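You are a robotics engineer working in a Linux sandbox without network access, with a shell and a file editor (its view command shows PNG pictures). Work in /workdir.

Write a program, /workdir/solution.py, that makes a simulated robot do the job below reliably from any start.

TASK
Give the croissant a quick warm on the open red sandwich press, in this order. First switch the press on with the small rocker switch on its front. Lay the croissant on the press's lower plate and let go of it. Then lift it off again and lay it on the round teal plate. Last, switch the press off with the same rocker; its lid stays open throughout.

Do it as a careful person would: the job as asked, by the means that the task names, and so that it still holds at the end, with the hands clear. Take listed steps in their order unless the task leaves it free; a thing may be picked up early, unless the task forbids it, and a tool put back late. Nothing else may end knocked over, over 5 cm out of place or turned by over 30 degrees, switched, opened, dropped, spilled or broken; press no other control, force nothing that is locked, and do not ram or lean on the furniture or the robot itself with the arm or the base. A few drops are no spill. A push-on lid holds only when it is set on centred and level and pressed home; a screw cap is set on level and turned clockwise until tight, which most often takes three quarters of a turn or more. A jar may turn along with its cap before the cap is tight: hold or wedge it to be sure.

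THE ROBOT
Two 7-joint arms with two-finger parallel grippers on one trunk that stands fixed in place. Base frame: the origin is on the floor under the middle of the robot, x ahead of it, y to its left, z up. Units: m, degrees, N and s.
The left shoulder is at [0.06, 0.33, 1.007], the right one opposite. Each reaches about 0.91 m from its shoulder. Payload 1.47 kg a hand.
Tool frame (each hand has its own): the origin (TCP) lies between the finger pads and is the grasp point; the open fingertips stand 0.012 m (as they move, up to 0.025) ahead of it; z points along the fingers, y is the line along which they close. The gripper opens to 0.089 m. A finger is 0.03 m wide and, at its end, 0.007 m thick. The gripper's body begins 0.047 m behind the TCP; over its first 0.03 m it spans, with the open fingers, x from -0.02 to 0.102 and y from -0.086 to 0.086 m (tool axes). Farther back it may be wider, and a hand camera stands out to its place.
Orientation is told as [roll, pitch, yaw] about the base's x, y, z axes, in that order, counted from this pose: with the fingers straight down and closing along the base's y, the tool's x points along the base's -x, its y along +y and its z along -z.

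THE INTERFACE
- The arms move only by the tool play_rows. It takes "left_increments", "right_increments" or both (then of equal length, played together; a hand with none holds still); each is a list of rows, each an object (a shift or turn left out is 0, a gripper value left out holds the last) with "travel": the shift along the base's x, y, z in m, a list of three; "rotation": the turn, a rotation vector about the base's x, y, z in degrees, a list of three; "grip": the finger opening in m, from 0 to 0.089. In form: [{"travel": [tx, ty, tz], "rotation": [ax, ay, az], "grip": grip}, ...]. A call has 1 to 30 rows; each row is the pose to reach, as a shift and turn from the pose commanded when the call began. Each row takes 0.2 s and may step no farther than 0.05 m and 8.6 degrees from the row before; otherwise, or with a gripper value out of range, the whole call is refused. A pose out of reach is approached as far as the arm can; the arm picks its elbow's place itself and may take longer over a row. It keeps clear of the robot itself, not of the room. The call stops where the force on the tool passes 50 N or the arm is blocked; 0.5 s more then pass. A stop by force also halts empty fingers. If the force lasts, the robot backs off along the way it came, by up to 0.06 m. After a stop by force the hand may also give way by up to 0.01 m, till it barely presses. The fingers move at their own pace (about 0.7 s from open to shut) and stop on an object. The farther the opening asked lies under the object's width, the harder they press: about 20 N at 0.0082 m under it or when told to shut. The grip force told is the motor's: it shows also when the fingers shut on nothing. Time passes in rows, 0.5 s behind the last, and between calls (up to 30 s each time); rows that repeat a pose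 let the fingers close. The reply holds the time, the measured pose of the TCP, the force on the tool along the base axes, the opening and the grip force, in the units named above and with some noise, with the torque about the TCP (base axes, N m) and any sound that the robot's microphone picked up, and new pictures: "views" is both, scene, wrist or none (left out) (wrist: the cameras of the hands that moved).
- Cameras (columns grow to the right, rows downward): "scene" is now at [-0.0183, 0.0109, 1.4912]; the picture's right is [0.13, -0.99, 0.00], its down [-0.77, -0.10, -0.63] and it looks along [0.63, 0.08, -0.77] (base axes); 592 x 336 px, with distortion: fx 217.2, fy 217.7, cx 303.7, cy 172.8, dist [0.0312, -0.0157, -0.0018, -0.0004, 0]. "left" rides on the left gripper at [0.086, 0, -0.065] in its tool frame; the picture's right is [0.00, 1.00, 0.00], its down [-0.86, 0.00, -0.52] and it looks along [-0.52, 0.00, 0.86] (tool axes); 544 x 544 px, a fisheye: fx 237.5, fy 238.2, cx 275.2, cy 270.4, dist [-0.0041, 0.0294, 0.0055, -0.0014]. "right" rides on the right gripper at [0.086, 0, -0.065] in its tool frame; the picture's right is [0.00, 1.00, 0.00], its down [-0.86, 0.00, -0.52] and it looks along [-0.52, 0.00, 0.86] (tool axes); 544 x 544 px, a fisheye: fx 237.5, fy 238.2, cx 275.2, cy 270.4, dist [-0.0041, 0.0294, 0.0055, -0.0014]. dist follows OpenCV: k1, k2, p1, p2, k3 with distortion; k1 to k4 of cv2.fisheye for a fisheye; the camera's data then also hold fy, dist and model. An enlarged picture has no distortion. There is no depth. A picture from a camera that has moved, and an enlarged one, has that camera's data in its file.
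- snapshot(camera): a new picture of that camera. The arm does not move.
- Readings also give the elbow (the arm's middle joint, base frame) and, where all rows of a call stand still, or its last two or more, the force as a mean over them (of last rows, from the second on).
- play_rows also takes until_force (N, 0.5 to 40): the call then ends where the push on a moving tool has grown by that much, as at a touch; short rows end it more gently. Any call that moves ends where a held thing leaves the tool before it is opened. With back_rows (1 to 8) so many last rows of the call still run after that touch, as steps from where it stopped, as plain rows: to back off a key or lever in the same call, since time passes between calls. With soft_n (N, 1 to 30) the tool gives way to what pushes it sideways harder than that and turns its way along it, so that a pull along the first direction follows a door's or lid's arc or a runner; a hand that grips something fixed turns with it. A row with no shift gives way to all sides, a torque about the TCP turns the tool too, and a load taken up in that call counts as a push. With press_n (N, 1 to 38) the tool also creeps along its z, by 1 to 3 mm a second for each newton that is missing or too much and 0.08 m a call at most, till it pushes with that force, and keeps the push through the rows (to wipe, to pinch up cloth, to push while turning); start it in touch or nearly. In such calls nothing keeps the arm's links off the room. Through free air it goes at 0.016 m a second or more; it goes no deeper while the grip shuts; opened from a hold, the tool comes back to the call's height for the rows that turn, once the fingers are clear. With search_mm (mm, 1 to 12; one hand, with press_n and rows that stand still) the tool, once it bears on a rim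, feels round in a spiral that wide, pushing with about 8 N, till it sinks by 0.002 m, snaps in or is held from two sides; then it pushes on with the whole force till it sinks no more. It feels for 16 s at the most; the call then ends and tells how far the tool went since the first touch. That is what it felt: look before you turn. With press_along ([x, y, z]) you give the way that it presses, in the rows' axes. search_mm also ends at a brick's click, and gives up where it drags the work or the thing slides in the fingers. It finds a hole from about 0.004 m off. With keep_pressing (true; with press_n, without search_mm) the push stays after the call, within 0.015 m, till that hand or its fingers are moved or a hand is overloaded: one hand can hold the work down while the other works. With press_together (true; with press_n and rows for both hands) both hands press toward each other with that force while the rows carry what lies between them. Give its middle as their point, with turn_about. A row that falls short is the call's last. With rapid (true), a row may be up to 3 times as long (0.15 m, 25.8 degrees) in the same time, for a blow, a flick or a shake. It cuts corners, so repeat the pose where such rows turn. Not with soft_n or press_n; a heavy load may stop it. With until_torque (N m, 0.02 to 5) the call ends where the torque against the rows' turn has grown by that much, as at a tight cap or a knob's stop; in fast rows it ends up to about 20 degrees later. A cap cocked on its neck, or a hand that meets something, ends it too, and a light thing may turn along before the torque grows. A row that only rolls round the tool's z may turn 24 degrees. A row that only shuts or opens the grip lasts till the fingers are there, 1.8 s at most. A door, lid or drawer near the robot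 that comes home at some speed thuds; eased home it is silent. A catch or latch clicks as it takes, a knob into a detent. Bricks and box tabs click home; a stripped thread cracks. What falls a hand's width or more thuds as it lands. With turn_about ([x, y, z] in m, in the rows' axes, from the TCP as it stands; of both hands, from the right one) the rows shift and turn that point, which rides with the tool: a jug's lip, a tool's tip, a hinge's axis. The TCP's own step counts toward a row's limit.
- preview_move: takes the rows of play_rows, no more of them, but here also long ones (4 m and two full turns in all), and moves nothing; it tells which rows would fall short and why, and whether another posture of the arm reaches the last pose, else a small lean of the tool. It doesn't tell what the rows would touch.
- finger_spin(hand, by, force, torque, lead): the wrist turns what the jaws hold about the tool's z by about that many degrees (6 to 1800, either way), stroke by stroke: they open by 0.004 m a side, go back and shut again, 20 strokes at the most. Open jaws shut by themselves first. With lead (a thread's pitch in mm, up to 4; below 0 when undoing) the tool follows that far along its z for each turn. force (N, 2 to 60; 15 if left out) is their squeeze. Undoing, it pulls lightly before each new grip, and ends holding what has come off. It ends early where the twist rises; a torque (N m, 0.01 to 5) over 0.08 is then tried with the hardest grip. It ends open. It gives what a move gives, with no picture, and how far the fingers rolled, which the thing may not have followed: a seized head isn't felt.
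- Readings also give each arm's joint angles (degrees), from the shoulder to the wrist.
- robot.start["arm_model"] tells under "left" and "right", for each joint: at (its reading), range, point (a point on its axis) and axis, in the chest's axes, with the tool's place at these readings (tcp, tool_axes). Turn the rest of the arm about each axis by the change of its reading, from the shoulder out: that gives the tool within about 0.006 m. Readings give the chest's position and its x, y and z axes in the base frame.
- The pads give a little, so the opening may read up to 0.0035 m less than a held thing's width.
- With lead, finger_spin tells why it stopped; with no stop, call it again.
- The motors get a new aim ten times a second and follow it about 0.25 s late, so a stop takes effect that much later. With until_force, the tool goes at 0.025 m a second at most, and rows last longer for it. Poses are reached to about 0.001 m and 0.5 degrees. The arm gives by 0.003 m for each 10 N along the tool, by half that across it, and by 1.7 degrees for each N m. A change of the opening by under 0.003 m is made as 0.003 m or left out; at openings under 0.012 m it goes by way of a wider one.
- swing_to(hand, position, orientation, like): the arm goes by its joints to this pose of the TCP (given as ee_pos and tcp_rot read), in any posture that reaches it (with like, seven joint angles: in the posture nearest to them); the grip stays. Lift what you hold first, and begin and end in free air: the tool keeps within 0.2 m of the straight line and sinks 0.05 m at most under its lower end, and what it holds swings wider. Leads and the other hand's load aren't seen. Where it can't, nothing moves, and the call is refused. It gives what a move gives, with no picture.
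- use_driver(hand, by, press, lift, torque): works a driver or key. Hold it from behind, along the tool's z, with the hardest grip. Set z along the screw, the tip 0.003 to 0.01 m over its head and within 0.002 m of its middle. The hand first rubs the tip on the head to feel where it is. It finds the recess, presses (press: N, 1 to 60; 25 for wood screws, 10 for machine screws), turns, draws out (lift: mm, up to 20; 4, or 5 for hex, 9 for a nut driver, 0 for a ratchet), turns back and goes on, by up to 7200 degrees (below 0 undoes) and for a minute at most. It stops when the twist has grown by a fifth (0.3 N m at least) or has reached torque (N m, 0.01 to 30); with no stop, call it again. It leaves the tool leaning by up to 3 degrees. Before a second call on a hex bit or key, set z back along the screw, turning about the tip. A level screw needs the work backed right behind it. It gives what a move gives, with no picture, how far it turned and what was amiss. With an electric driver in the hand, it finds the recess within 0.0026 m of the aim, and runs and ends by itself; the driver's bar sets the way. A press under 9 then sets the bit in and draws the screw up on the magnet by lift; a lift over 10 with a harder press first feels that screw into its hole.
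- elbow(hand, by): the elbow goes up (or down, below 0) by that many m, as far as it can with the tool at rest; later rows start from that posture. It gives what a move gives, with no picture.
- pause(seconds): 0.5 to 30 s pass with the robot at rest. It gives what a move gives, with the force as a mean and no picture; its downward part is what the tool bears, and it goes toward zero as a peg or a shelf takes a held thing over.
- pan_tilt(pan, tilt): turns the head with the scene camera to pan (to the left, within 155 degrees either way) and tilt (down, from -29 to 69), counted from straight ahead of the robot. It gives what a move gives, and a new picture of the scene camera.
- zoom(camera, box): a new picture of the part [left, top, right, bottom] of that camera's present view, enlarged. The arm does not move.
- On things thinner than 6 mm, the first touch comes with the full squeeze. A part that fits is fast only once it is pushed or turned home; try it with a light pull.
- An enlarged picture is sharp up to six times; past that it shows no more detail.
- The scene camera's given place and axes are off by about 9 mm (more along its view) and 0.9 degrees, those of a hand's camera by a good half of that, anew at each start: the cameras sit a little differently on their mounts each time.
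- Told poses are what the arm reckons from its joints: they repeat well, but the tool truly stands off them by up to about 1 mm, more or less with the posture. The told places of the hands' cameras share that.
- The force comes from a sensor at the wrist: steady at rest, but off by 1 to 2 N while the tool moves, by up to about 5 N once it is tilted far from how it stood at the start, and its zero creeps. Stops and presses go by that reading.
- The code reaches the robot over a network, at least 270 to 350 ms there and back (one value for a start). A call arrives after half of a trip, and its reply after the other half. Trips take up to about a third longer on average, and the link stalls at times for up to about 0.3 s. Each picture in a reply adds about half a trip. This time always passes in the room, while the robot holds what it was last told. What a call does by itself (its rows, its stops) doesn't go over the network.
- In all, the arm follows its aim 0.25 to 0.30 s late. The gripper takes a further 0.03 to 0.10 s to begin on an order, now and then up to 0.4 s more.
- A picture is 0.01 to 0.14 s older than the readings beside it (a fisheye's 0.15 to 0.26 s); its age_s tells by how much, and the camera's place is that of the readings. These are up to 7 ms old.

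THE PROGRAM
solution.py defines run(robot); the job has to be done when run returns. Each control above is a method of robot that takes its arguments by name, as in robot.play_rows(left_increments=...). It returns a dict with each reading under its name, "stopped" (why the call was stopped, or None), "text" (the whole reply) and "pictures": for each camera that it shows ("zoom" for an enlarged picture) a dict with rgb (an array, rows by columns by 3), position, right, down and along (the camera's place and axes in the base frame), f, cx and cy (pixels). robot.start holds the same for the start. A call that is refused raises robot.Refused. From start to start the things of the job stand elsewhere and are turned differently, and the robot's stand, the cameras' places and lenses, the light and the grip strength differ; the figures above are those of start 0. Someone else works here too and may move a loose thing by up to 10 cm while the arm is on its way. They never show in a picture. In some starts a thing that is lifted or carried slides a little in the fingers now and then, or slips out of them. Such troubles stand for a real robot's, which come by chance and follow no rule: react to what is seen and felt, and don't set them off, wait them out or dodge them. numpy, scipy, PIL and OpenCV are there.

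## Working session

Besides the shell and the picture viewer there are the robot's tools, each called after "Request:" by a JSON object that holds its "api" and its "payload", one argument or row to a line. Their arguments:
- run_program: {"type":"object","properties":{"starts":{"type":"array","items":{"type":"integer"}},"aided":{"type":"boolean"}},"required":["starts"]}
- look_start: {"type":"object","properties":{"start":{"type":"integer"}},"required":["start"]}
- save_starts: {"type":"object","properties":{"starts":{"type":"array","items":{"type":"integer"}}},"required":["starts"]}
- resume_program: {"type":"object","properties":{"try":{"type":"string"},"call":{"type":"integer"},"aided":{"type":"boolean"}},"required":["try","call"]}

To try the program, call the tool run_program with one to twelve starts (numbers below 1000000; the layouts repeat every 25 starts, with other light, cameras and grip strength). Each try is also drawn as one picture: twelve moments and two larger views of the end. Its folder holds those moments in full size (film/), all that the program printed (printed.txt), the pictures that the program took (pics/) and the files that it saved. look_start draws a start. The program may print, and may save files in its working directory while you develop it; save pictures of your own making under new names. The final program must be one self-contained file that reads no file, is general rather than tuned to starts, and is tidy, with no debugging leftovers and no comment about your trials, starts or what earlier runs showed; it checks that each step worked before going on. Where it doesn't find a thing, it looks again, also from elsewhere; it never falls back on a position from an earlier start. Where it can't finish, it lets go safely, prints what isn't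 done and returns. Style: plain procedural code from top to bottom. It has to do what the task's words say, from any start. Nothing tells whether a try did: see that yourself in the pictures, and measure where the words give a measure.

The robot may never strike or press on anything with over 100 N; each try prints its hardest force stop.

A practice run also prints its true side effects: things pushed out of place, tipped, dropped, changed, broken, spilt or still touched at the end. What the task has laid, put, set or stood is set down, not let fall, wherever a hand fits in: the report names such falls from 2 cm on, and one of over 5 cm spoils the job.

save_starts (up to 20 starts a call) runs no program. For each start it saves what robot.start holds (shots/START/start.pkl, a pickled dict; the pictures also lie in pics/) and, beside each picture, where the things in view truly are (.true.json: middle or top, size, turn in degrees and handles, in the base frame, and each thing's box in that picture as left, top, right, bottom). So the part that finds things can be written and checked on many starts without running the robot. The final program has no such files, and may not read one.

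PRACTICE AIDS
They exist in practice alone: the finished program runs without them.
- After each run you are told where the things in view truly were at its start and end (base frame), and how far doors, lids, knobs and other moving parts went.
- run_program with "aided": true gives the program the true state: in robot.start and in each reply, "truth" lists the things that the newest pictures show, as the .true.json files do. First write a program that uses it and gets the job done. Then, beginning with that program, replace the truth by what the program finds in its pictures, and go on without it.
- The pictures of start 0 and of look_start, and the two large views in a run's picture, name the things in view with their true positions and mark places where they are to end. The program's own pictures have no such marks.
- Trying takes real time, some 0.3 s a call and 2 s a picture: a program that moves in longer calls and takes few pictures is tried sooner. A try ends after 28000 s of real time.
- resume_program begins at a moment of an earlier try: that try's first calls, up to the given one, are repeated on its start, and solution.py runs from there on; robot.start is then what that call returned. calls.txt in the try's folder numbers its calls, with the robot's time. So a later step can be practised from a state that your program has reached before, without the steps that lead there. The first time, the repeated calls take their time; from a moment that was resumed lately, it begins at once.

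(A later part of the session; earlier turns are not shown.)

```bash
cd /workdir/runs && grep -E " w 0\.0[4-6][0-9]* (([89]\.[0-9])|([12][0-9]\.[0-9]))" */log.txt | sed -E 's/ J \[[^]]*\]//; s/<[^>]*>//; s/  +/ /g' | cut -c1-200; echo; for f in 039*/log.txt 030*/log.txt; do grep -A1 -E "reach_round True" $f | grep -o -E " w 0\.0[0-9]* [0-9.]+" >/dev/null; grep -A3 "=> reach_round True" $f | grep -o -E " w 0\.0[4-6][0-9]* [0-9.]+" | tr '\n' ' '; echo; done
```

```text
010_start13/log.txt: #80 t135.5 play_rows right n1 F [-0.4, -0.3, 0.4] w 0.0629 8.5 STOP stopped in row 1 (right hand): the held thing left the tool; the commanded pose is now the measured one
010_start22/log.txt: #49 t92.6 play_rows left n1 F [-0.4, -0.1, 0.0] w 0.0571 8.0 STOP stopped in row 1 (left hand): the held thing left the tool; the commanded pose is now the measured one
013_start22/log.txt: #73 t136.5 play_rows left n1 F [-0.2, -0.2, 0.0] w 0.0551 9.5 C[8, 2, -9] y150 t0 foot0.958 STOP stopped in row 1 (left hand): the held thing left the tool; the commanded pose is 
022_start22/log.txt:#31 t217.6 play_rows left n1 F [-2.3, -0.1, 6.0] w 0.0455 11.8 C[10, -7, -41] y-156 t1 foot0.904 
025_start213/log.txt: #40 t76.5 play_rows right n1 F [-0.3, -0.7, 2.3] w 0.0531 13.2 C[10, 5, -13] y-80 t3 foot0.898 
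027_start1/log.txt: #65 t130.2 play_rows right n1 F [-1.9, 0.2, 2.5] w 0.0603 8.0 C[6, -1, -9] y6 t0 foot0.9 
027_start2/log.txt: #108 t214.8 play_rows right n1 F [-0.7, -0.8, 3.2] w 0.0612 8.6 C[3, -2, -6] y8 t31 foot0.888 
027_start2/log.txt: #513 t1024.5 play_rows right n1 F [0.1, -0.4, 0.9] w 0.0608 12.4 C[2, 3, -11] y2 t1 foot0.899 STOP stopped in row 1 (right hand): the held thing left the tool; the commanded pose i
029_start1/log.txt: #286 t530.4 play_rows right n1 F [-1.3, 0.1, -0.2] w 0.0514 13.1 C[4, -6, -13] y3 t5 foot0.896 STOP stopped in row 1 (right hand): the held thing left the tool; the commanded pose 
029_start1/log.txt: #421 t765.4 play_rows right n1 F [-0.5, 0.9, 1.1] w 0.0507 19.3 C[7, 4, -10] y7 t31 foot0.888 STOP stopped in row 1 (right hand): the held thing left the tool; the commanded pose i
029_start1/log.txt: #445 t808.1 play_rows right n1 F [-1.6, 0.6, 0.1] w 0.0533 8.0 C[8, -1, -5] y6 t73 foot0.891 STOP stopped in row 1 (right hand): the held thing left the tool; the commanded pose is
029_start1/log.txt: #448 t813.1 play_rows right n1 F [-1.3, 0.5, -0.8] w 0.0496 9.0 C[9, -1, -5] y7 t73 foot0.891 STOP stopped in row 1 (right hand): the held thing left the tool; the commanded pose i
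029_start1/log.txt: #635 t1111.7 play_rows right n1 F [-0.9, 0.5, -1.6] w 0.0448 14.2 C[5, -2, -9] y9 t72 foot0.912 STOP stopped in row 1 (right hand): the held thing left the tool; the commanded pose
029_start1/log.txt: #708 t1226.8 play_rows right n1 F [-1.4, 0.5, 0.6] w 0.0511 19.6 C[7, 0, -7] y12 t74 foot0.891 
029_start1/log.txt: #780 t1345.1 play_rows right n1 F [-0.7, -0.2, -0.9] w 0.0529 10.6 C[3, -5, -9] y4 t77 foot0.892 
029_start1/log.txt: #872 t1498.7 play_rows right n1 F [-1.2, -0.2, 0.7] w 0.057 12.5 C[2, 2, -6] y-9 t108 foot0.89 STOP stopped in row 1 (right hand): the held thing left the tool; the commanded pose 
029_start2/log.txt: #282 t506.8 play_rows right n6 F [0.4, -0.2, -0.8] w 0.0533 8.7 C[5, -3, -8] y17 t80 foot0.915 
037_start416/log.txt: #105 t193.7 play_rows left n1 F [-2.0, 0.1, 3.0] w 0.0584 13.2 C[10, 1, -10] y-6 t5 foot0.895 
039_start521/log.txt: #61 t112.9 play_rows right n1 F [0.2, -0.7, 0.7] w 0.0568 11.1 STOP stopped in row 1 (right hand): the held thing left the tool; the commanded pose is now the measured one

 w 0.0571 3.4  w 0.0578 2.9 
 w 0.0577 3.6  w 0.0573 3.5 
 w 0.0573 4.5  w 0.0573 3.4  w 0.0576 4.1 
 w 0.0572 3.4  w 0.0572 3.5 
 w 0.0573 4.0  w 0.0573 3.2 
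 w 0.0577 3.8  w 0.0567 4.5 
 w 0.0571 2.6  w 0.0571 3.6  w 0.0575 3.8 
 w 0.0572 3.3  w 0.0572 3.8 
 w 0.0569 3.0  w 0.0571 3.1 
 w 0.0571 3.1  w 0.0571 3.6  w 0.0571 3.9 
 w 0.0553 6.8  w 0.0568 11.1 
 w 0.0571 3.0  w 0.0571 3.4 
 w 0.0572 3.5  w 0.0567 3.2  w 0.0567 2.9 
 w 0.0569 2.9  w 0.0571 3.9 
 w 0.0571 2.9  w 0.0571 3.8 
 w 0.0573 3.8  w 0.0573 3.1 
 w 0.0571 4.2  w 0.0578 4.1 
 w 0.0571 4.0  w 0.0571 3.4  w 0.0575 3.3  w 0.0588 5.8  w 0.0571 4.1  w 0.0571 3.6 
 w 0.0571 3.1  w 0.0571 3.7 
 w 0.0572 3.9  w 0.0572 3.7 
 w 0.0581 3.8  w 0.0576 3.3  w 0.0576 3.8 
 w 0.0572 3.0  w 0.0572 3.9 
 w 0.0569 2.6  w 0.0581 2.5  w 0.0576 3.5 
 w 0.0571 3.5  w 0.0571 3.1  w 0.0571 2.9 
```

Request:
{"api": "run_program", "payload": {
  "starts": [600,601,602,603,604,605,606,607,608,609,613,623],
  "aided": false
}}

```text
start 600: the program ran to its end; ended at 196 s after 96 calls; force stops 0; side effects: none; picture: runs/040_start600/film.png
truly, at the start (base frame, m): sandwich press switch middle [0.699, -0.11, 0.928], turned to -7.0 degrees (shut -7.0, open 7.0); croissant middle [0.568, -0.267, 0.927], turned -62.0 degrees; second sandwich press plate top [0.819, 0.0, 0.958], turned -90.0 degrees; teal plate middle [0.695, 0.272, 0.908], turned -5.0 degrees
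truly, at the end (base frame, m): sandwich press switch middle [0.699, -0.11, 0.928], turned to -7.0 degrees (shut -7.0, open 7.0); croissant middle [0.696, 0.269, 0.933], turned -1.0 degrees; second sandwich press plate top [0.819, 0.0, 0.958], turned -90.0 degrees; teal plate middle [0.695, 0.272, 0.908], turned -5.0 degrees; toaster browning dial middle [0.671, 0.47, 0.938], turned to 100.0 degrees (shut 0.0, open 250.0); mini oven door middle [0.697, -0.611, 1.043], turned to -0.0 degrees (shut 0.0, open 88.0); toaster cancel button middle [0.675, 0.53, 0.938], slid to -0.0 (shut 0.0, open 0.002)
truly, parts that move: sandwich press switch turns from -7 (shut) to 7 (open) degrees: -7 at the start, -7 to 7 on the way, -7 at the end; toaster browning dial turns from 0 (shut) to 250 (open) degrees: 100 at the start, 100 to 100 on the way, 100 at the end; mini oven door turns from 0 (shut) to 88 (open) degrees: -0 at the start, -0 to -0 on the way, -0 at the end; toaster cancel button slides from 0 (shut) to 2 (open) mm: -0 at the start, -0 to -0 on the way, -0 at the end; toaster lever slides from 0 (shut) to 76 (open) mm: -0 at the start, -0 to -0 on the way, -0 at the end; sandwich press plate turns from 0 (shut) to 100 (open) degrees: 100 at the start, 100 to 100 on the way, 100 at the end; napkin drawer slides from 0 (shut) to 420 (open) mm: -0 at the start, -0 to -0 on the way, -0 at the end
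The croissant was warmed and lies on the teal plate; the press is off.

start 601: the program ran to its end; ended at 179 s after 91 calls; force stops 0; side effects: none; picture: runs/040_start601/film.png
truly, at the start (base frame, m): sandwich press switch middle [0.699, -0.16, 0.928], turned to -7.0 degrees (shut -7.0, open 7.0); croissant middle [0.795, -0.418, 0.927], turned 19.0 degrees; second sandwich press plate top [0.819, -0.05, 0.958], turned -90.0 degrees; teal plate middle [0.708, 0.237, 0.908], turned 10.0 degrees
truly, at the end (base frame, m): sandwich press switch middle [0.699, -0.16, 0.928], turned to -7.0 degrees (shut -7.0, open 7.0); croissant middle [0.709, 0.232, 0.933], turned 39.0 degrees; second sandwich press plate top [0.819, -0.05, 0.958], turned -90.0 degrees; teal plate middle [0.708, 0.237, 0.908], turned 10.0 degrees; toaster browning dial middle [0.671, 0.42, 0.938], turned to 100.0 degrees (shut 0.0, open 250.0); toaster cancel button middle [0.675, 0.48, 0.938], slid to -0.0 (shut 0.0, open 0.002); mini oven door middle [0.697, -0.661, 1.043], turned to -0.0 degrees (shut 0.0, open 88.0); toaster lever middle [0.781, 0.45, 1.026], slid to -0.0 (shut 0.0, open 0.076)
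truly, parts that move: sandwich press switch turns from -7 (shut) to 7 (open) degrees: -7 at the start, -7 to 7 on the way, -7 at the end; toaster browning dial turns from 0 (shut) to 250 (open) degrees: 100 at the start, 100 to 100 on the way, 100 at the end; toaster cancel button slides from 0 (shut) to 2 (open) mm: -0 at the start, -0 to -0 on the way, -0 at the end; toaster lever slides from 0 (shut) to 76 (open) mm: -0 at the start, -0 to -0 on the way, -0 at the end; mini oven door turns from 0 (shut) to 88 (open) degrees: -0 at the start, -0 to -0 on the way, -0 at the end; sandwich press plate turns from 0 (shut) to 100 (open) degrees: 100 at the start, 100 to 100 on the way, 100 at the end; utensil drawer slides from 0 (shut) to 420 (open) mm: 0 at the start, 0 to 0 on the way, 0 at the end; napkin drawer slides from 0 (shut) to 420 (open) mm: -0 at the start, -0 to -0 on the way, -0 at the end
The croissant was warmed and lies on the teal plate; the press is off.

start 602: the program ran to its end; ended at 197 s after 97 calls; force stops 0; side effects: none; picture: runs/040_start602/film.png
truly, at the start (base frame, m): sandwich press switch middle [0.699, -0.16, 0.928], turned to -7.0 degrees (shut -7.0, open 7.0); croissant middle [0.595, -0.414, 0.927], turned 10.0 degrees; second sandwich press plate top [0.819, -0.05, 0.958], turned -90.0 degrees; teal plate middle [0.796, 0.243, 0.908], turned -99.0 degrees
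truly, at the end (base frame, m): sandwich press switch middle [0.699, -0.16, 0.928], turned to -7.0 degrees (shut -7.0, open 7.0); croissant middle [0.796, 0.239, 0.933], turned 9.0 degrees; second sandwich press plate top [0.819, -0.05, 0.958], turned -90.0 degrees; teal plate middle [0.796, 0.243, 0.908], turned -99.0 degrees; toaster browning dial middle [0.671, 0.42, 0.938], turned to 100.0 degrees (shut 0.0, open 250.0); toaster cancel button middle [0.675, 0.48, 0.938], slid to -0.0 (shut 0.0, open 0.002); mini oven door middle [0.697, -0.661, 1.043], turned to -0.0 degrees (shut 0.0, open 88.0); toaster lever middle [0.781, 0.45, 1.026], slid to -0.0 (shut 0.0, open 0.076)
truly, parts that move: sandwich press switch turns from -7 (shut) to 7 (open) degrees: -7 at the start, -7 to 7 on the way, -7 at the end; toaster browning dial turns from 0 (shut) to 250 (open) degrees: 100 at the start, 100 to 100 on the way, 100 at the end; toaster lever slides from 0 (shut) to 76 (open) mm: -0 at the start, -0 to -0 on the way, -0 at the end; mini oven door turns from 0 (shut) to 88 (open) degrees: -0 at the start, -0 to -0 on the way, -0 at the end; toaster cancel button slides from 0 (shut) to 2 (open) mm: -0 at the start, -0 to -0 on the way, -0 at the end; sandwich press plate turns from 0 (shut) to 100 (open) degrees: 100 at the start, 100 to 100 on the way, 100 at the end; utensil drawer slides from 0 (shut) to 420 (open) mm: 0 at the start, 0 to 0 on the way, 0 at the end; napkin drawer slides from 0 (shut) to 420 (open) mm: -0 at the start, -0 to -0 on the way, -0 at the end
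The croissant was warmed and lies on the teal plate; the press is off.

start 603: the program ran to its end; ended at 180 s after 89 calls; force stops 0; side effects: none; picture: runs/040_start603/film.png
truly, at the start (base frame, m): sandwich press switch middle [0.699, -0.16, 0.928], turned to -7.0 degrees (shut -7.0, open 7.0); croissant middle [0.606, -0.274, 0.927], turned 58.0 degrees; second sandwich press plate top [0.819, -0.05, 0.958], turned -90.0 degrees; teal plate middle [0.676, 0.249, 0.908], turned 94.0 degrees
truly, at the end (base frame, m): sandwich press switch middle [0.699, -0.16, 0.928], turned to -7.0 degrees (shut -7.0, open 7.0); croissant middle [0.681, 0.246, 0.933], turned 39.0 degrees; second sandwich press plate top [0.819, -0.05, 0.958], turned -90.0 degrees; teal plate middle [0.676, 0.249, 0.908], turned 94.0 degrees; toaster browning dial middle [0.671, 0.42, 0.938], turned to 100.0 degrees (shut 0.0, open 250.0); toaster cancel button middle [0.675, 0.48, 0.938], slid to -0.0 (shut 0.0, open 0.002); mini oven door middle [0.697, -0.661, 1.043], turned to -0.0 degrees (shut 0.0, open 88.0); toaster lever middle [0.781, 0.45, 1.026], slid to -0.0 (shut 0.0, open 0.076)
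truly, parts that move: sandwich press switch turns from -7 (shut) to 7 (open) degrees: -7 at the start, -7 to 7 on the way, -7 at the end; toaster browning dial turns from 0 (shut) to 250 (open) degrees: 100 at the start, 100 to 100 on the way, 100 at the end; toaster cancel button slides from 0 (shut) to 2 (open) mm: -0 at the start, -0 to -0 on the way, -0 at the end; toaster lever slides from 0 (shut) to 76 (open) mm: -0 at the start, -0 to -0 on the way, -0 at the end; mini oven door turns from 0 (shut) to 88 (open) degrees: -0 at the start, -0 to -0 on the way, -0 at the end; sandwich press plate turns from 0 (shut) to 100 (open) degrees: 100 at the start, 100 to 100 on the way, 100 at the end; napkin drawer slides from 0 (shut) to 420 (open) mm: -0 at the start, -0 to -0 on the way, -0 at the end
The croissant was warmed and lies on the teal plate; the press is off.

start 604: the program ran to its end; ended at 205 s after 102 calls; force stops 0; side effects: none; picture: runs/040_start604/film.png
truly, at the start (base frame, m): sandwich press switch middle [0.699, -0.16, 0.928], turned to -7.0 degrees (shut -7.0, open 7.0); croissant middle [0.845, -0.263, 0.927], turned 1.0 degrees; second sandwich press plate top [0.819, -0.05, 0.958], turned -90.0 degrees; teal plate middle [0.777, 0.244, 0.908], turned -173.0 degrees
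truly, at the end (base frame, m): sandwich press switch middle [0.699, -0.16, 0.928], turned to -7.0 degrees (shut -7.0, open 7.0); croissant middle [0.777, 0.242, 0.933], turned 10.0 degrees; second sandwich press plate top [0.819, -0.05, 0.958], turned -90.0 degrees; teal plate middle [0.777, 0.244, 0.908], turned -173.0 degrees; toaster browning dial middle [0.671, 0.42, 0.938], turned to 100.0 degrees (shut 0.0, open 250.0); toaster cancel button middle [0.675, 0.48, 0.938], slid to -0.0 (shut 0.0, open 0.002); mini oven door middle [0.697, -0.661, 1.043], turned to -0.0 degrees (shut 0.0, open 88.0); toaster lever middle [0.781, 0.45, 1.026], slid to -0.0 (shut 0.0, open 0.076)
truly, parts that move: sandwich press switch turns from -7 (shut) to 7 (open) degrees: -7 at the start, -7 to 7 on the way, -7 at the end; toaster browning dial turns from 0 (shut) to 250 (open) degrees: 100 at the start, 100 to 100 on the way, 100 at the end; toaster lever slides from 0 (shut) to 76 (open) mm: -0 at the start, -0 to -0 on the way, -0 at the end; mini oven door turns from 0 (shut) to 88 (open) degrees: -0 at the start, -0 to -0 on the way, -0 at the end; toaster cancel button slides from 0 (shut) to 2 (open) mm: -0 at the start, -0 to -0 on the way, -0 at the end; sandwich press plate turns from 0 (shut) to 100 (open) degrees: 100 at the start, 100 to 100 on the way, 100 at the end; napkin drawer slides from 0 (shut) to 420 (open) mm: -0 at the start, -0 to -0 on the way, -0 at the end
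The croissant was warmed and lies on the teal plate; the press is off.

start 605: the program ran to its end; ended at 188 s after 94 calls; force stops 0; side effects: none; picture: runs/040_start605/film.png
truly, at the start (base frame, m): sandwich press switch middle [0.643, 0.346, 0.928], turned to -7.0 degrees (shut -7.0, open 7.0); croissant middle [0.755, 0.147, 0.927], turned 79.0 degrees; second sandwich press plate top [0.65, 0.508, 0.958], turned -45.0 degrees; teal plate middle [0.438, 0.705, 0.908], turned 46.0 degrees; sandwich press middle [0.662, 0.52, 0.934], turned -45.0 degrees; toaster browning dial middle [0.213, 0.736, 0.938], turned to 100.0 degrees (shut 0.0, open 250.0)
truly, at the end (base frame, m): sandwich press switch middle [0.643, 0.346, 0.928], turned to -7.0 degrees (shut -7.0, open 7.0); croissant middle [0.443, 0.705, 0.933], turned -120.0 degrees; second sandwich press plate top [0.65, 0.508, 0.958], turned -45.0 degrees; teal plate middle [0.438, 0.705, 0.908], turned 46.0 degrees; sandwich press middle [0.662, 0.52, 0.934], turned -45.0 degrees
truly, parts that move: sandwich press switch turns from -7 (shut) to 7 (open) degrees: -7 at the start, -7 to 7 on the way, -7 at the end; toaster browning dial turns from 0 (shut) to 250 (open) degrees: 100 at the start, 100 to 100 on the way, 100 at the end; sandwich press plate turns from 0 (shut) to 100 (open) degrees: 100 at the start, 100 to 100 on the way, 100 at the end; toaster cancel button slides from 0 (shut) to 2 (open) mm: -0 at the start, -0 to -0 on the way, -0 at the end; mini oven door turns from 0 (shut) to 88 (open) degrees: -0 at the start, -0 to -0 on the way, -0 at the end; utensil drawer slides from 0 (shut) to 420 (open) mm: 0 at the start, 0 to 0 on the way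, 0 at the end; napkin drawer slides from 0 (shut) to 420 (open) mm: -0 at the start, -0 to -0 on the way, -0 at the end
The croissant was warmed and lies on the teal plate; the press is off.

start 606: the program ran to its end; ended at 198 s after 95 calls; force stops 0; side effects: none; picture: runs/040_start606/film.png
truly, at the start (base frame, m): sandwich press switch middle [0.699, -0.16, 0.928], turned to -7.0 degrees (shut -7.0, open 7.0); croissant middle [0.739, -0.414, 0.927], turned 15.0 degrees; second sandwich press plate top [0.819, -0.05, 0.958], turned -90.0 degrees; teal plate middle [0.784, 0.242, 0.908], turned 87.0 degrees
truly, at the end (base frame, m): sandwich press switch middle [0.699, -0.16, 0.928], turned to -7.0 degrees (shut -7.0, open 7.0); croissant middle [0.779, 0.241, 0.933], turned -169.0 degrees; second sandwich press plate top [0.819, -0.05, 0.958], turned -90.0 degrees; teal plate middle [0.784, 0.242, 0.908], turned 87.0 degrees; toaster browning dial middle [0.671, 0.42, 0.938], turned to 100.0 degrees (shut 0.0, open 250.0); toaster cancel button middle [0.675, 0.48, 0.938], slid to -0.0 (shut 0.0, open 0.002); mini oven door middle [0.697, -0.661, 1.043], turned to -0.0 degrees (shut 0.0, open 88.0); toaster lever middle [0.781, 0.45, 1.026], slid to -0.0 (shut 0.0, open 0.076)
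truly, parts that move: sandwich press switch turns from -7 (shut) to 7 (open) degrees: -7 at the start, -7 to 7 on the way, -7 at the end; toaster browning dial turns from 0 (shut) to 250 (open) degrees: 100 at the start, 100 to 100 on the way, 100 at the end; toaster lever slides from 0 (shut) to 76 (open) mm: -0 at the start, -0 to -0 on the way, -0 at the end; mini oven door turns from 0 (shut) to 88 (open) degrees: -0 at the start, -0 to -0 on the way, -0 at the end; toaster cancel button slides from 0 (shut) to 2 (open) mm: -0 at the start, -0 to -0 on the way, -0 at the end; sandwich press plate turns from 0 (shut) to 100 (open) degrees: 100 at the start, 100 to 100 on the way, 100 at the end; utensil drawer slides from 0 (shut) to 420 (open) mm: 0 at the start, 0 to 0 on the way, 0 at the end; napkin drawer slides from 0 (shut) to 420 (open) mm: -0 at the start, -0 to -0 on the way, -0 at the end
The croissant was warmed and lies on the teal plate; the press is off.

start 607: the program ran to its end; ended at 199 s after 99 calls; force stops 0; side effects: none; picture: runs/040_start607/film.png
truly, at the start (base frame, m): sandwich press switch middle [0.699, -0.16, 0.928], turned to -7.0 degrees (shut -7.0, open 7.0); croissant middle [0.644, -0.39, 0.927], turned 175.0 degrees; second sandwich press plate top [0.819, -0.05, 0.958], turned -90.0 degrees; teal plate middle [0.75, 0.23, 0.908], turned 90.0 degrees
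truly, at the end (base frame, m): sandwich press switch middle [0.699, -0.16, 0.928], turned to -7.0 degrees (shut -7.0, open 7.0); croissant middle [0.748, 0.238, 0.933], turned -170.0 degrees; second sandwich press plate top [0.819, -0.05, 0.958], turned -90.0 degrees; teal plate middle [0.75, 0.23, 0.908], turned 90.0 degrees; toaster browning dial middle [0.671, 0.42, 0.938], turned to 100.0 degrees (shut 0.0, open 250.0); mini oven door middle [0.697, -0.661, 1.043], turned to -0.0 degrees (shut 0.0, open 88.0); toaster lever middle [0.781, 0.45, 1.026], slid to -0.0 (shut 0.0, open 0.076)
truly, parts that move: sandwich press switch turns from -7 (shut) to 7 (open) degrees: -7 at the start, -7 to 7 on the way, -7 at the end; toaster browning dial turns from 0 (shut) to 250 (open) degrees: 100 at the start, 100 to 100 on the way, 100 at the end; toaster cancel button slides from 0 (shut) to 2 (open) mm: -0 at the start, -0 to -0 on the way, -0 at the end; toaster lever slides from 0 (shut) to 76 (open) mm: -0 at the start, -0 to -0 on the way, -0 at the end; mini oven door turns from 0 (shut) to 88 (open) degrees: -0 at the start, -0 to -0 on the way, -0 at the end; sandwich press plate turns from 0 (shut) to 100 (open) degrees: 100 at the start, 100 to 100 on the way, 100 at the end; utensil drawer slides from 0 (shut) to 420 (open) mm: 0 at the start, 0 to 0 on the way, 0 at the end; napkin drawer slides from 0 (shut) to 420 (open) mm: -0 at the start, -0 to -0 on the way, -0 at the end
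The croissant was warmed and lies on the teal plate; the press is off.

start 608: the program ran to its end; ended at 180 s after 94 calls; force stops 0; side effects: none; picture: runs/040_start608/film.png
truly, at the start (base frame, m): sandwich press switch middle [0.699, -0.16, 0.928], turned to -7.0 degrees (shut -7.0, open 7.0); croissant middle [0.641, -0.514, 0.927], turned -104.0 degrees; second sandwich press plate top [0.819, -0.05, 0.958], turned -90.0 degrees; teal plate middle [0.702, 0.239, 0.908], turned -176.0 degrees
truly, at the end (base frame, m): sandwich press switch middle [0.699, -0.16, 0.928], turned to -7.0 degrees (shut -7.0, open 7.0); croissant middle [0.7, 0.236, 0.933], turned -140.0 degrees; second sandwich press plate top [0.819, -0.05, 0.958], turned -90.0 degrees; teal plate middle [0.702, 0.239, 0.908], turned -176.0 degrees; toaster browning dial middle [0.671, 0.42, 0.938], turned to 100.0 degrees (shut 0.0, open 250.0); toaster cancel button middle [0.675, 0.48, 0.938], slid to -0.0 (shut 0.0, open 0.002); mini oven door middle [0.697, -0.661, 1.043], turned to -0.0 degrees (shut 0.0, open 88.0); toaster lever middle [0.781, 0.45, 1.026], slid to -0.0 (shut 0.0, open 0.076)
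truly, parts that move: sandwich press switch turns from -7 (shut) to 7 (open) degrees: -7 at the start, -7 to 7 on the way, -7 at the end; toaster browning dial turns from 0 (shut) to 250 (open) degrees: 100 at the start, 100 to 100 on the way, 100 at the end; toaster lever slides from 0 (shut) to 76 (open) mm: -0 at the start, -0 to -0 on the way, -0 at the end; mini oven door turns from 0 (shut) to 88 (open) degrees: -0 at the start, -0 to -0 on the way, -0 at the end; toaster cancel button slides from 0 (shut) to 2 (open) mm: -0 at the start, -0 to -0 on the way, -0 at the end; sandwich press plate turns from 0 (shut) to 100 (open) degrees: 100 at the start, 100 to 100 on the way, 100 at the end; utensil drawer slides from 0 (shut) to 420 (open) mm: 0 at the start, 0 to 0 on the way, 0 at the end; napkin drawer slides from 0 (shut) to 420 (open) mm: -0 at the start, -0 to -0 on the way, -0 at the end
The croissant was warmed and lies on the teal plate; the press is off.

start 609: the program ran to its end; ended at 425 s after 211 calls; force stops 0; side effects: none; picture: runs/040_start609/film.png
truly, at the start (base frame, m): sandwich press switch middle [0.699, -0.16, 0.928], turned to -7.0 degrees (shut -7.0, open 7.0); croissant middle [0.608, -0.339, 0.927], turned 143.0 degrees; second sandwich press plate top [0.819, -0.05, 0.958], turned -90.0 degrees; teal plate middle [0.664, 0.234, 0.908], turned 75.0 degrees
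truly, at the end (base frame, m): sandwich press switch middle [0.699, -0.16, 0.928], turned to -7.0 degrees (shut -7.0, open 7.0); croissant middle [0.652, 0.249, 0.936], turned -130.0 degrees; second sandwich press plate top [0.819, -0.05, 0.958], turned -90.0 degrees; teal plate middle [0.655, 0.249, 0.908], turned 68.0 degrees; toaster browning dial middle [0.671, 0.42, 0.938], turned to 100.0 degrees (shut 0.0, open 250.0); toaster cancel button middle [0.675, 0.48, 0.938], slid to -0.0 (shut 0.0, open 0.002); mini oven door middle [0.697, -0.661, 1.043], turned to -0.0 degrees (shut 0.0, open 88.0); toaster lever middle [0.781, 0.45, 1.026], slid to -0.0 (shut 0.0, open 0.076)
truly, parts that move: sandwich press switch turns from -7 (shut) to 7 (open) degrees: -7 at the start, -7 to 7 on the way, -7 at the end; toaster browning dial turns from 0 (shut) to 250 (open) degrees: 100 at the start, 100 to 100 on the way, 100 at the end; toaster lever slides from 0 (shut) to 76 (open) mm: -0 at the start, -0 to -0 on the way, -0 at the end; mini oven door turns from 0 (shut) to 88 (open) degrees: -0 at the start, -0 to -0 on the way, -0 at the end; toaster cancel button slides from 0 (shut) to 2 (open) mm: -0 at the start, -0 to -0 on the way, -0 at the end; sandwich press plate turns from 0 (shut) to 100 (open) degrees: 100 at the start, 100 to 100 on the way, 100 at the end; utensil drawer slides from 0 (shut) to 420 (open) mm: 0 at the start, 0 to 0 on the way, 0 at the end; napkin drawer slides from 0 (shut) to 420 (open) mm: -0 at the start, -0 to -0 on the way, -0 at the end
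The croissant was warmed and lies on the teal plate; the press is off.

start 613: the program ran to its end; ended at 195 s after 97 calls; force stops 0; side effects: none; picture: runs/040_start613/film.png
truly, at the start (base frame, m): sandwich press switch middle [0.699, -0.11, 0.928], turned to -7.0 degrees (shut -7.0, open 7.0); croissant middle [0.845, -0.322, 0.927], turned -82.0 degrees; second sandwich press plate top [0.819, 0.0, 0.958], turned -90.0 degrees; teal plate middle [0.593, 0.28, 0.908], turned 101.0 degrees
truly, at the end (base frame, m): sandwich press switch middle [0.699, -0.11, 0.928], turned to -7.0 degrees (shut -7.0, open 7.0); croissant middle [0.597, 0.275, 0.933], turned -11.0 degrees; second sandwich press plate top [0.819, 0.0, 0.958], turned -90.0 degrees; teal plate middle [0.593, 0.28, 0.908], turned 101.0 degrees; toaster browning dial middle [0.671, 0.47, 0.938], turned to 100.0 degrees (shut 0.0, open 250.0); mini oven door middle [0.697, -0.611, 1.043], turned to -0.0 degrees (shut 0.0, open 88.0); toaster cancel button middle [0.675, 0.53, 0.938], slid to -0.0 (shut 0.0, open 0.002)
truly, parts that move: sandwich press switch turns from -7 (shut) to 7 (open) degrees: -7 at the start, -7 to 7 on the way, -7 at the end; toaster browning dial turns from 0 (shut) to 250 (open) degrees: 100 at the start, 100 to 100 on the way, 100 at the end; mini oven door turns from 0 (shut) to 88 (open) degrees: -0 at the start, -0 to -0 on the way, -0 at the end; toaster cancel button slides from 0 (shut) to 2 (open) mm: -0 at the start, -0 to -0 on the way, -0 at the end; toaster lever slides from 0 (shut) to 76 (open) mm: -0 at the start, -0 to -0 on the way, -0 at the end; sandwich press plate turns from 0 (shut) to 100 (open)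 degrees: 100 at the start, 100 to 100 on the way, 100 at the end; utensil drawer slides from 0 (shut) to 420 (open) mm: 0 at the start, 0 to 0 on the way, 0 at the end; napkin drawer slides from 0 (shut) to 420 (open) mm: -0 at the start, -0 to -0 on the way, -0 at the end
The croissant was warmed and lies on the teal plate; the press is off.

start 623: the program ran to its end; ended at 234 s after 125 calls; force stops 0; side effects: none; picture: runs/040_start623/film.png
truly, at the start (base frame, m): sandwich press switch middle [0.699, -0.16, 0.928], turned to -7.0 degrees (shut -7.0, open 7.0); croissant middle [0.632, -0.55, 0.927], turned 90.0 degrees; second sandwich press plate top [0.819, -0.05, 0.958], turned -90.0 degrees; teal plate middle [0.734, 0.229, 0.908], turned -170.0 degrees
truly, at the end (base frame, m): sandwich press switch middle [0.699, -0.16, 0.928], turned to -7.0 degrees (shut -7.0, open 7.0); croissant middle [0.732, 0.229, 0.933], turned -169.0 degrees; second sandwich press plate top [0.819, -0.05, 0.958], turned -90.0 degrees; teal plate middle [0.734, 0.229, 0.908], turned -170.0 degrees; toaster browning dial middle [0.671, 0.42, 0.938], turned to 100.0 degrees (shut 0.0, open 250.0); toaster cancel button middle [0.675, 0.48, 0.938], slid to -0.0 (shut 0.0, open 0.002); mini oven door middle [0.697, -0.661, 1.043], turned to -0.0 degrees (shut 0.0, open 88.0); toaster lever middle [0.781, 0.45, 1.026], slid to -0.0 (shut 0.0, open 0.076)
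truly, parts that move: sandwich press switch turns from -7 (shut) to 7 (open) degrees: -7 at the start, -7 to 7 on the way, -7 at the end; toaster browning dial turns from 0 (shut) to 250 (open) degrees: 100 at the start, 100 to 100 on the way, 100 at the end; toaster cancel button slides from 0 (shut) to 2 (open) mm: -0 at the start, -0 to -0 on the way, -0 at the end; toaster lever slides from 0 (shut) to 76 (open) mm: -0 at the start, -0 to -0 on the way, -0 at the end; mini oven door turns from 0 (shut) to 88 (open) degrees: -0 at the start, -0 to -0 on the way, -0 at the end; sandwich press plate turns from 0 (shut) to 100 (open) degrees: 100 at the start, 100 to 100 on the way, 100 at the end; utensil drawer slides from 0 (shut) to 420 (open) mm: 0 at the start, 0 to 0 on the way, 0 at the end; mini oven timer dial turns from 0 (shut) to 270 (open) degrees: 0 at the start, 0 to 0 on the way, 0 at the end
The croissant was warmed and lies on the teal plate; the press is off.
```

View /workdir/runs/040_start609/film.png

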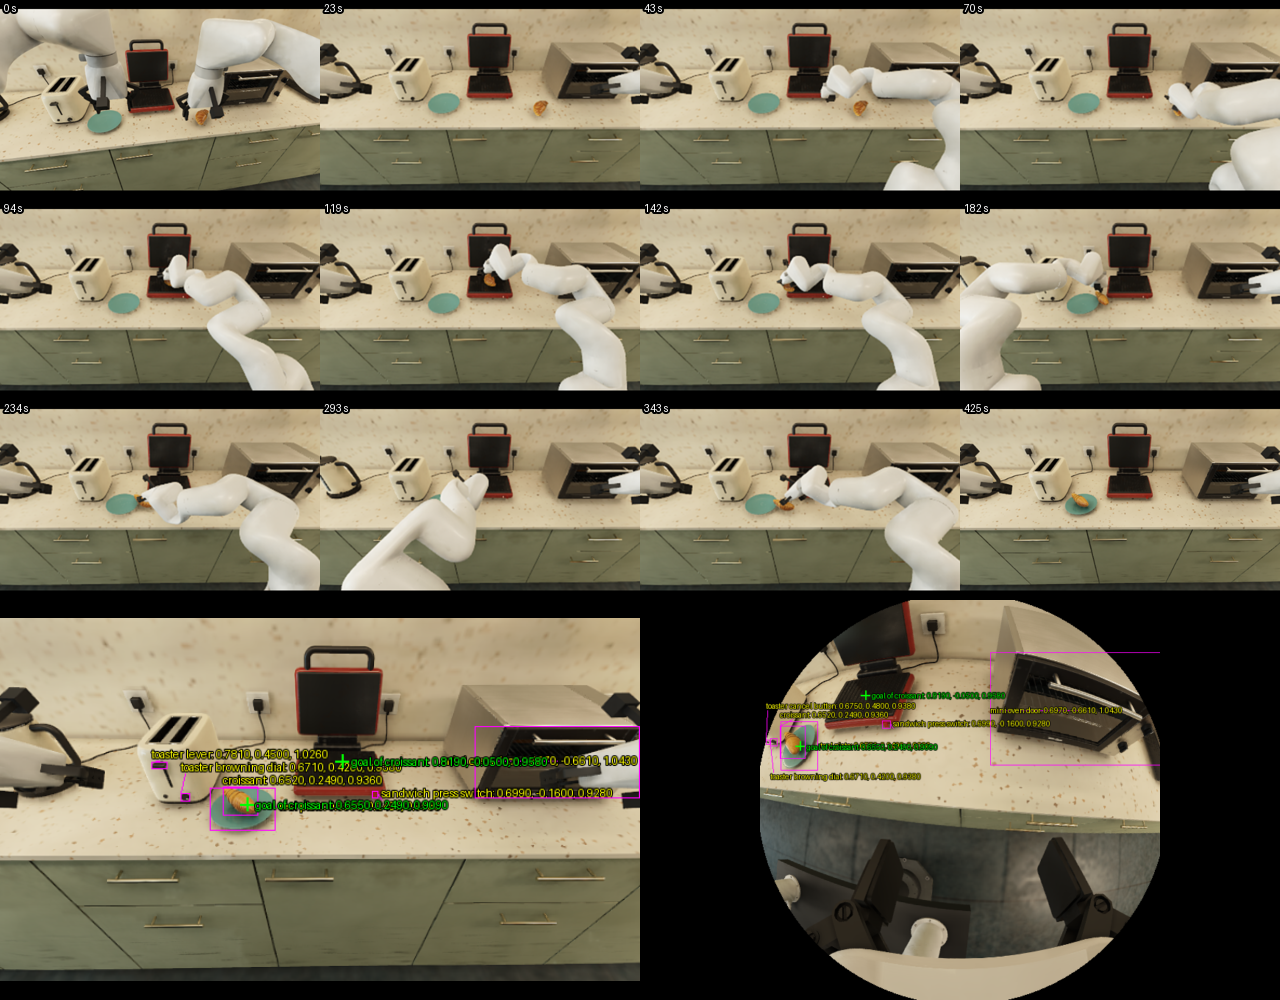

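```bash
cd /workdir/runs/040_start609 && ls pics | wc -l; head -5 calls.txt | cut -c1-250; awk '{print substr($0,1,110)}' calls.txt | sed -n 55,215p
```

```text
118
1 3.2 s swing_to
2 6.6 s swing_to
3 7.0 s snapshot
4 7.6 s snapshot
5 9.2 s pan_tilt
55 113.2 s preview_move
56 113.5 s preview_move
57 119.1 s play_rows
58 119.5 s snapshot
59 122.7 s play_rows
60 123.1 s snapshot
61 127.0 s play_rows
62 127.3 s snapshot
63 131.2 s play_rows
64 131.6 s snapshot
65 134.1 s play_rows
66 135.5 s pause
67 135.8 s snapshot
68 138.2 s play_rows
69 138.5 s snapshot
70 141.6 s play_rows
71 141.9 s snapshot
72 142.5 s snapshot
73 143.0 s snapshot
74 143.6 s snapshot
75 145.2 s play_rows
76 147.9 s play_rows
77 148.3 s snapshot
78 149.3 s preview_move
79 155.2 s play_rows
80 156.3 s swing_to
81 156.7 s preview_move
82 161.5 s play_rows
83 161.8 s snapshot
84 164.1 s play_rows
85 164.5 s preview_move
86 166.8 s play_rows
87 172.5 s play_rows
88 174.1 s play_rows
89 175.7 s play_rows
90 177.2 s play_rows
91 182.3 s play_rows
92 187.1 s play_rows
93 188.9 s play_rows
94 189.2 s snapshot
95 190.5 s preview_move
96 192.6 s play_rows
97 193.0 s snapshot
98 195.5 s play_rows
99 196.0 s preview_move
100 197.6 s play_rows
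101 204.2 s play_rows
102 205.8 s play_rows
103 207.4 s play_rows
104 210.1 s play_rows
105 212.7 s play_rows
106 217.6 s play_rows
107 219.3 s play_rows
108 219.7 s snapshot
109 220.7 s preview_move
110 225.6 s play_rows
111 226.7 s swing_to
112 227.1 s preview_move
113 227.5 s preview_move
114 233.6 s play_rows
115 233.9 s snapshot
116 237.2 s play_rows
117 237.6 s snapshot
118 241.7 s play_rows
119 242.0 s snapshot
120 246.1 s play_rows
121 246.5 s snapshot
122 249.4 s play_rows
123 249.7 s snapshot
124 250.8 s preview_move
125 256.7 s play_rows
126 257.8 s swing_to
127 258.2 s preview_move
128 258.5 s preview_move
129 263.5 s play_rows
130 263.9 s snapshot
131 267.2 s play_rows
132 267.6 s snapshot
133 271.5 s play_rows
134 271.9 s snapshot
135 276.0 s play_rows
136 276.3 s snapshot
137 278.1 s play_rows
138 279.5 s pause
139 281.1 s play_rows
140 282.5 s pause
141 283.9 s pause
142 284.2 s snapshot
143 286.5 s play_rows
144 286.8 s snapshot
145 287.3 s snapshot
146 287.9 s snapshot
147 288.4 s snapshot
148 290.0 s play_rows
149 292.7 s play_rows
150 293.0 s snapshot
151 294.2 s preview_move
152 296.5 s play_rows
153 296.9 s snapshot
154 299.2 s play_rows
155 299.6 s preview_move
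156 301.9 s play_rows
157 308.6 s play_rows
158 310.2 s play_rows
159 311.6 s play_rows
160 313.2 s play_rows
161 318.6 s play_rows
162 323.5 s play_rows
163 325.2 s play_rows
164 325.5 s snapshot
165 326.6 s preview_move
166 331.1 s play_rows
167 336.3 s swing_to
168 336.6 s preview_move
169 337.0 s preview_move
170 342.7 s play_rows
171 343.0 s snapshot
172 346.8 s play_rows
173 347.1 s snapshot
174 351.1 s play_rows
175 351.5 s snapshot
176 355.6 s play_rows
177 356.0 s snapshot
178 357.8 s play_rows
179 359.2 s pause
180 360.9 s play_rows
181 362.2 s pause
182 363.9 s play_rows
183 365.3 s pause
184 366.6 s pause
185 367.0 s snapshot
186 369.2 s play_rows
187 369.6 s snapshot
188 372.8 s play_rows
189 373.1 s snapshot
190 378.2 s play_rows
191 379.7 s play_rows
192 382.4 s play_rows
193 382.7 s snapshot
194 384.1 s preview_move
195 388.4 s play_rows
196 388.7 s snapshot
197 391.2 s play_rows
198 391.5 s preview_move
199 393.4 s play_rows
200 399.8 s play_rows
201 401.7 s play_rows
202 407.1 s play_rows
203 408.3 s play_rows
204 410.6 s play_rows
205 412.3 s play_rows
206 412.6 s preview_move
207 414.4 s play_rows
208 414.8 s snapshot
209 415.9 s preview_move
210 420.0 s play_rows
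211 424.6 s swing_to
```

```bash
cd /workdir/runs/040_start609 && ls pics | grep png | tr '\n' ' '; python3 - <<'E'
from PIL import Image, ImageDraw
import glob,os
fs=sorted(glob.glob('pics/*.png'))
print(len(fs))
sel=[f for f in fs if 16<=int(os.path.basename(f)[:3])]
E
cat /workdir/dev/t_pics.py
```

```text
000_left.png 000_right.png 000_scene.png 004_left.png 005_right.png 006_scene.png 010_left.png 018_right.png 021_right.png 037_right.png 042_right.png 044_right.png 047_right.png 049_right.png 053_right.png 057_right.png 064_right.png 075_right.png 078_right.png 081_right.png 083_right.png 087_right.png 089_right.png 092_right.png 093_right.png 094_right.png 095_right.png 098_right.png 106_left.png 119_left.png 123_left.png 136_left.png 144_right.png 146_right.png 148_right.png 151_right.png 153_right.png 161_left.png 163_left.png 165_left.png 167_left.png 174_left.png 176_left.png 177_left.png 178_left.png 179_left.png 182_left.png 186_left.png 199_left.png 207_right.png 209_right.png 211_right.png 213_right.png 222_right.png 224_right.png 226_right.png 231_right.png 234_right.png 247_right.png 59
exec(open('p1_head.py').read()+open('p2_see.py').read())
import pickle,sys
ims=[]
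for spec in sys.argv[1:]:
    run,n=spec.split(':'); D=pickle.load(open(f'../runs/{run}/data.pkl','rb'))
    d=[d for d in D if d['n']==int(n)][0]; pic=with_colours(d['pic']); im=pic['rgb'].copy()
    for o in outlines(pic,'crust',60):
        im[o[:,1],o[:,0]]=(0,0,255)
    ims.append(cv2.resize(im,(480,480*im.shape[0]//im.shape[1])))
H=max(i.shape[0] for i in ims)
cv2.imwrite('/tmp/m.png',np.hstack([np.pad(i,((0,H-i.shape[0]),(0,0),(0,0))) for i in ims])[:,:,::-1])
```

```bash
cd /workdir/runs/040_start609 && python3 - <<'E'
from PIL import Image, ImageDraw
names="083_right 087_right 089_right 092_right 098_right 106_left 119_left 136_left 151_right 167_left 174_left 176_left 199_left 213_right 222_right 231_right".split()
W=Image.new('RGB',(4*340,4*340))
for i,n in enumerate(names):
    im=Image.open(f'pics/{n}.png').convert('RGB').resize((340,340)); ImageDraw.Draw(im).text((4,4),n,fill='yellow')
    W.paste(im,(i%4*340,i//4*340))
W.save('/tmp/m.png')
E
```

```text
(no output)
```

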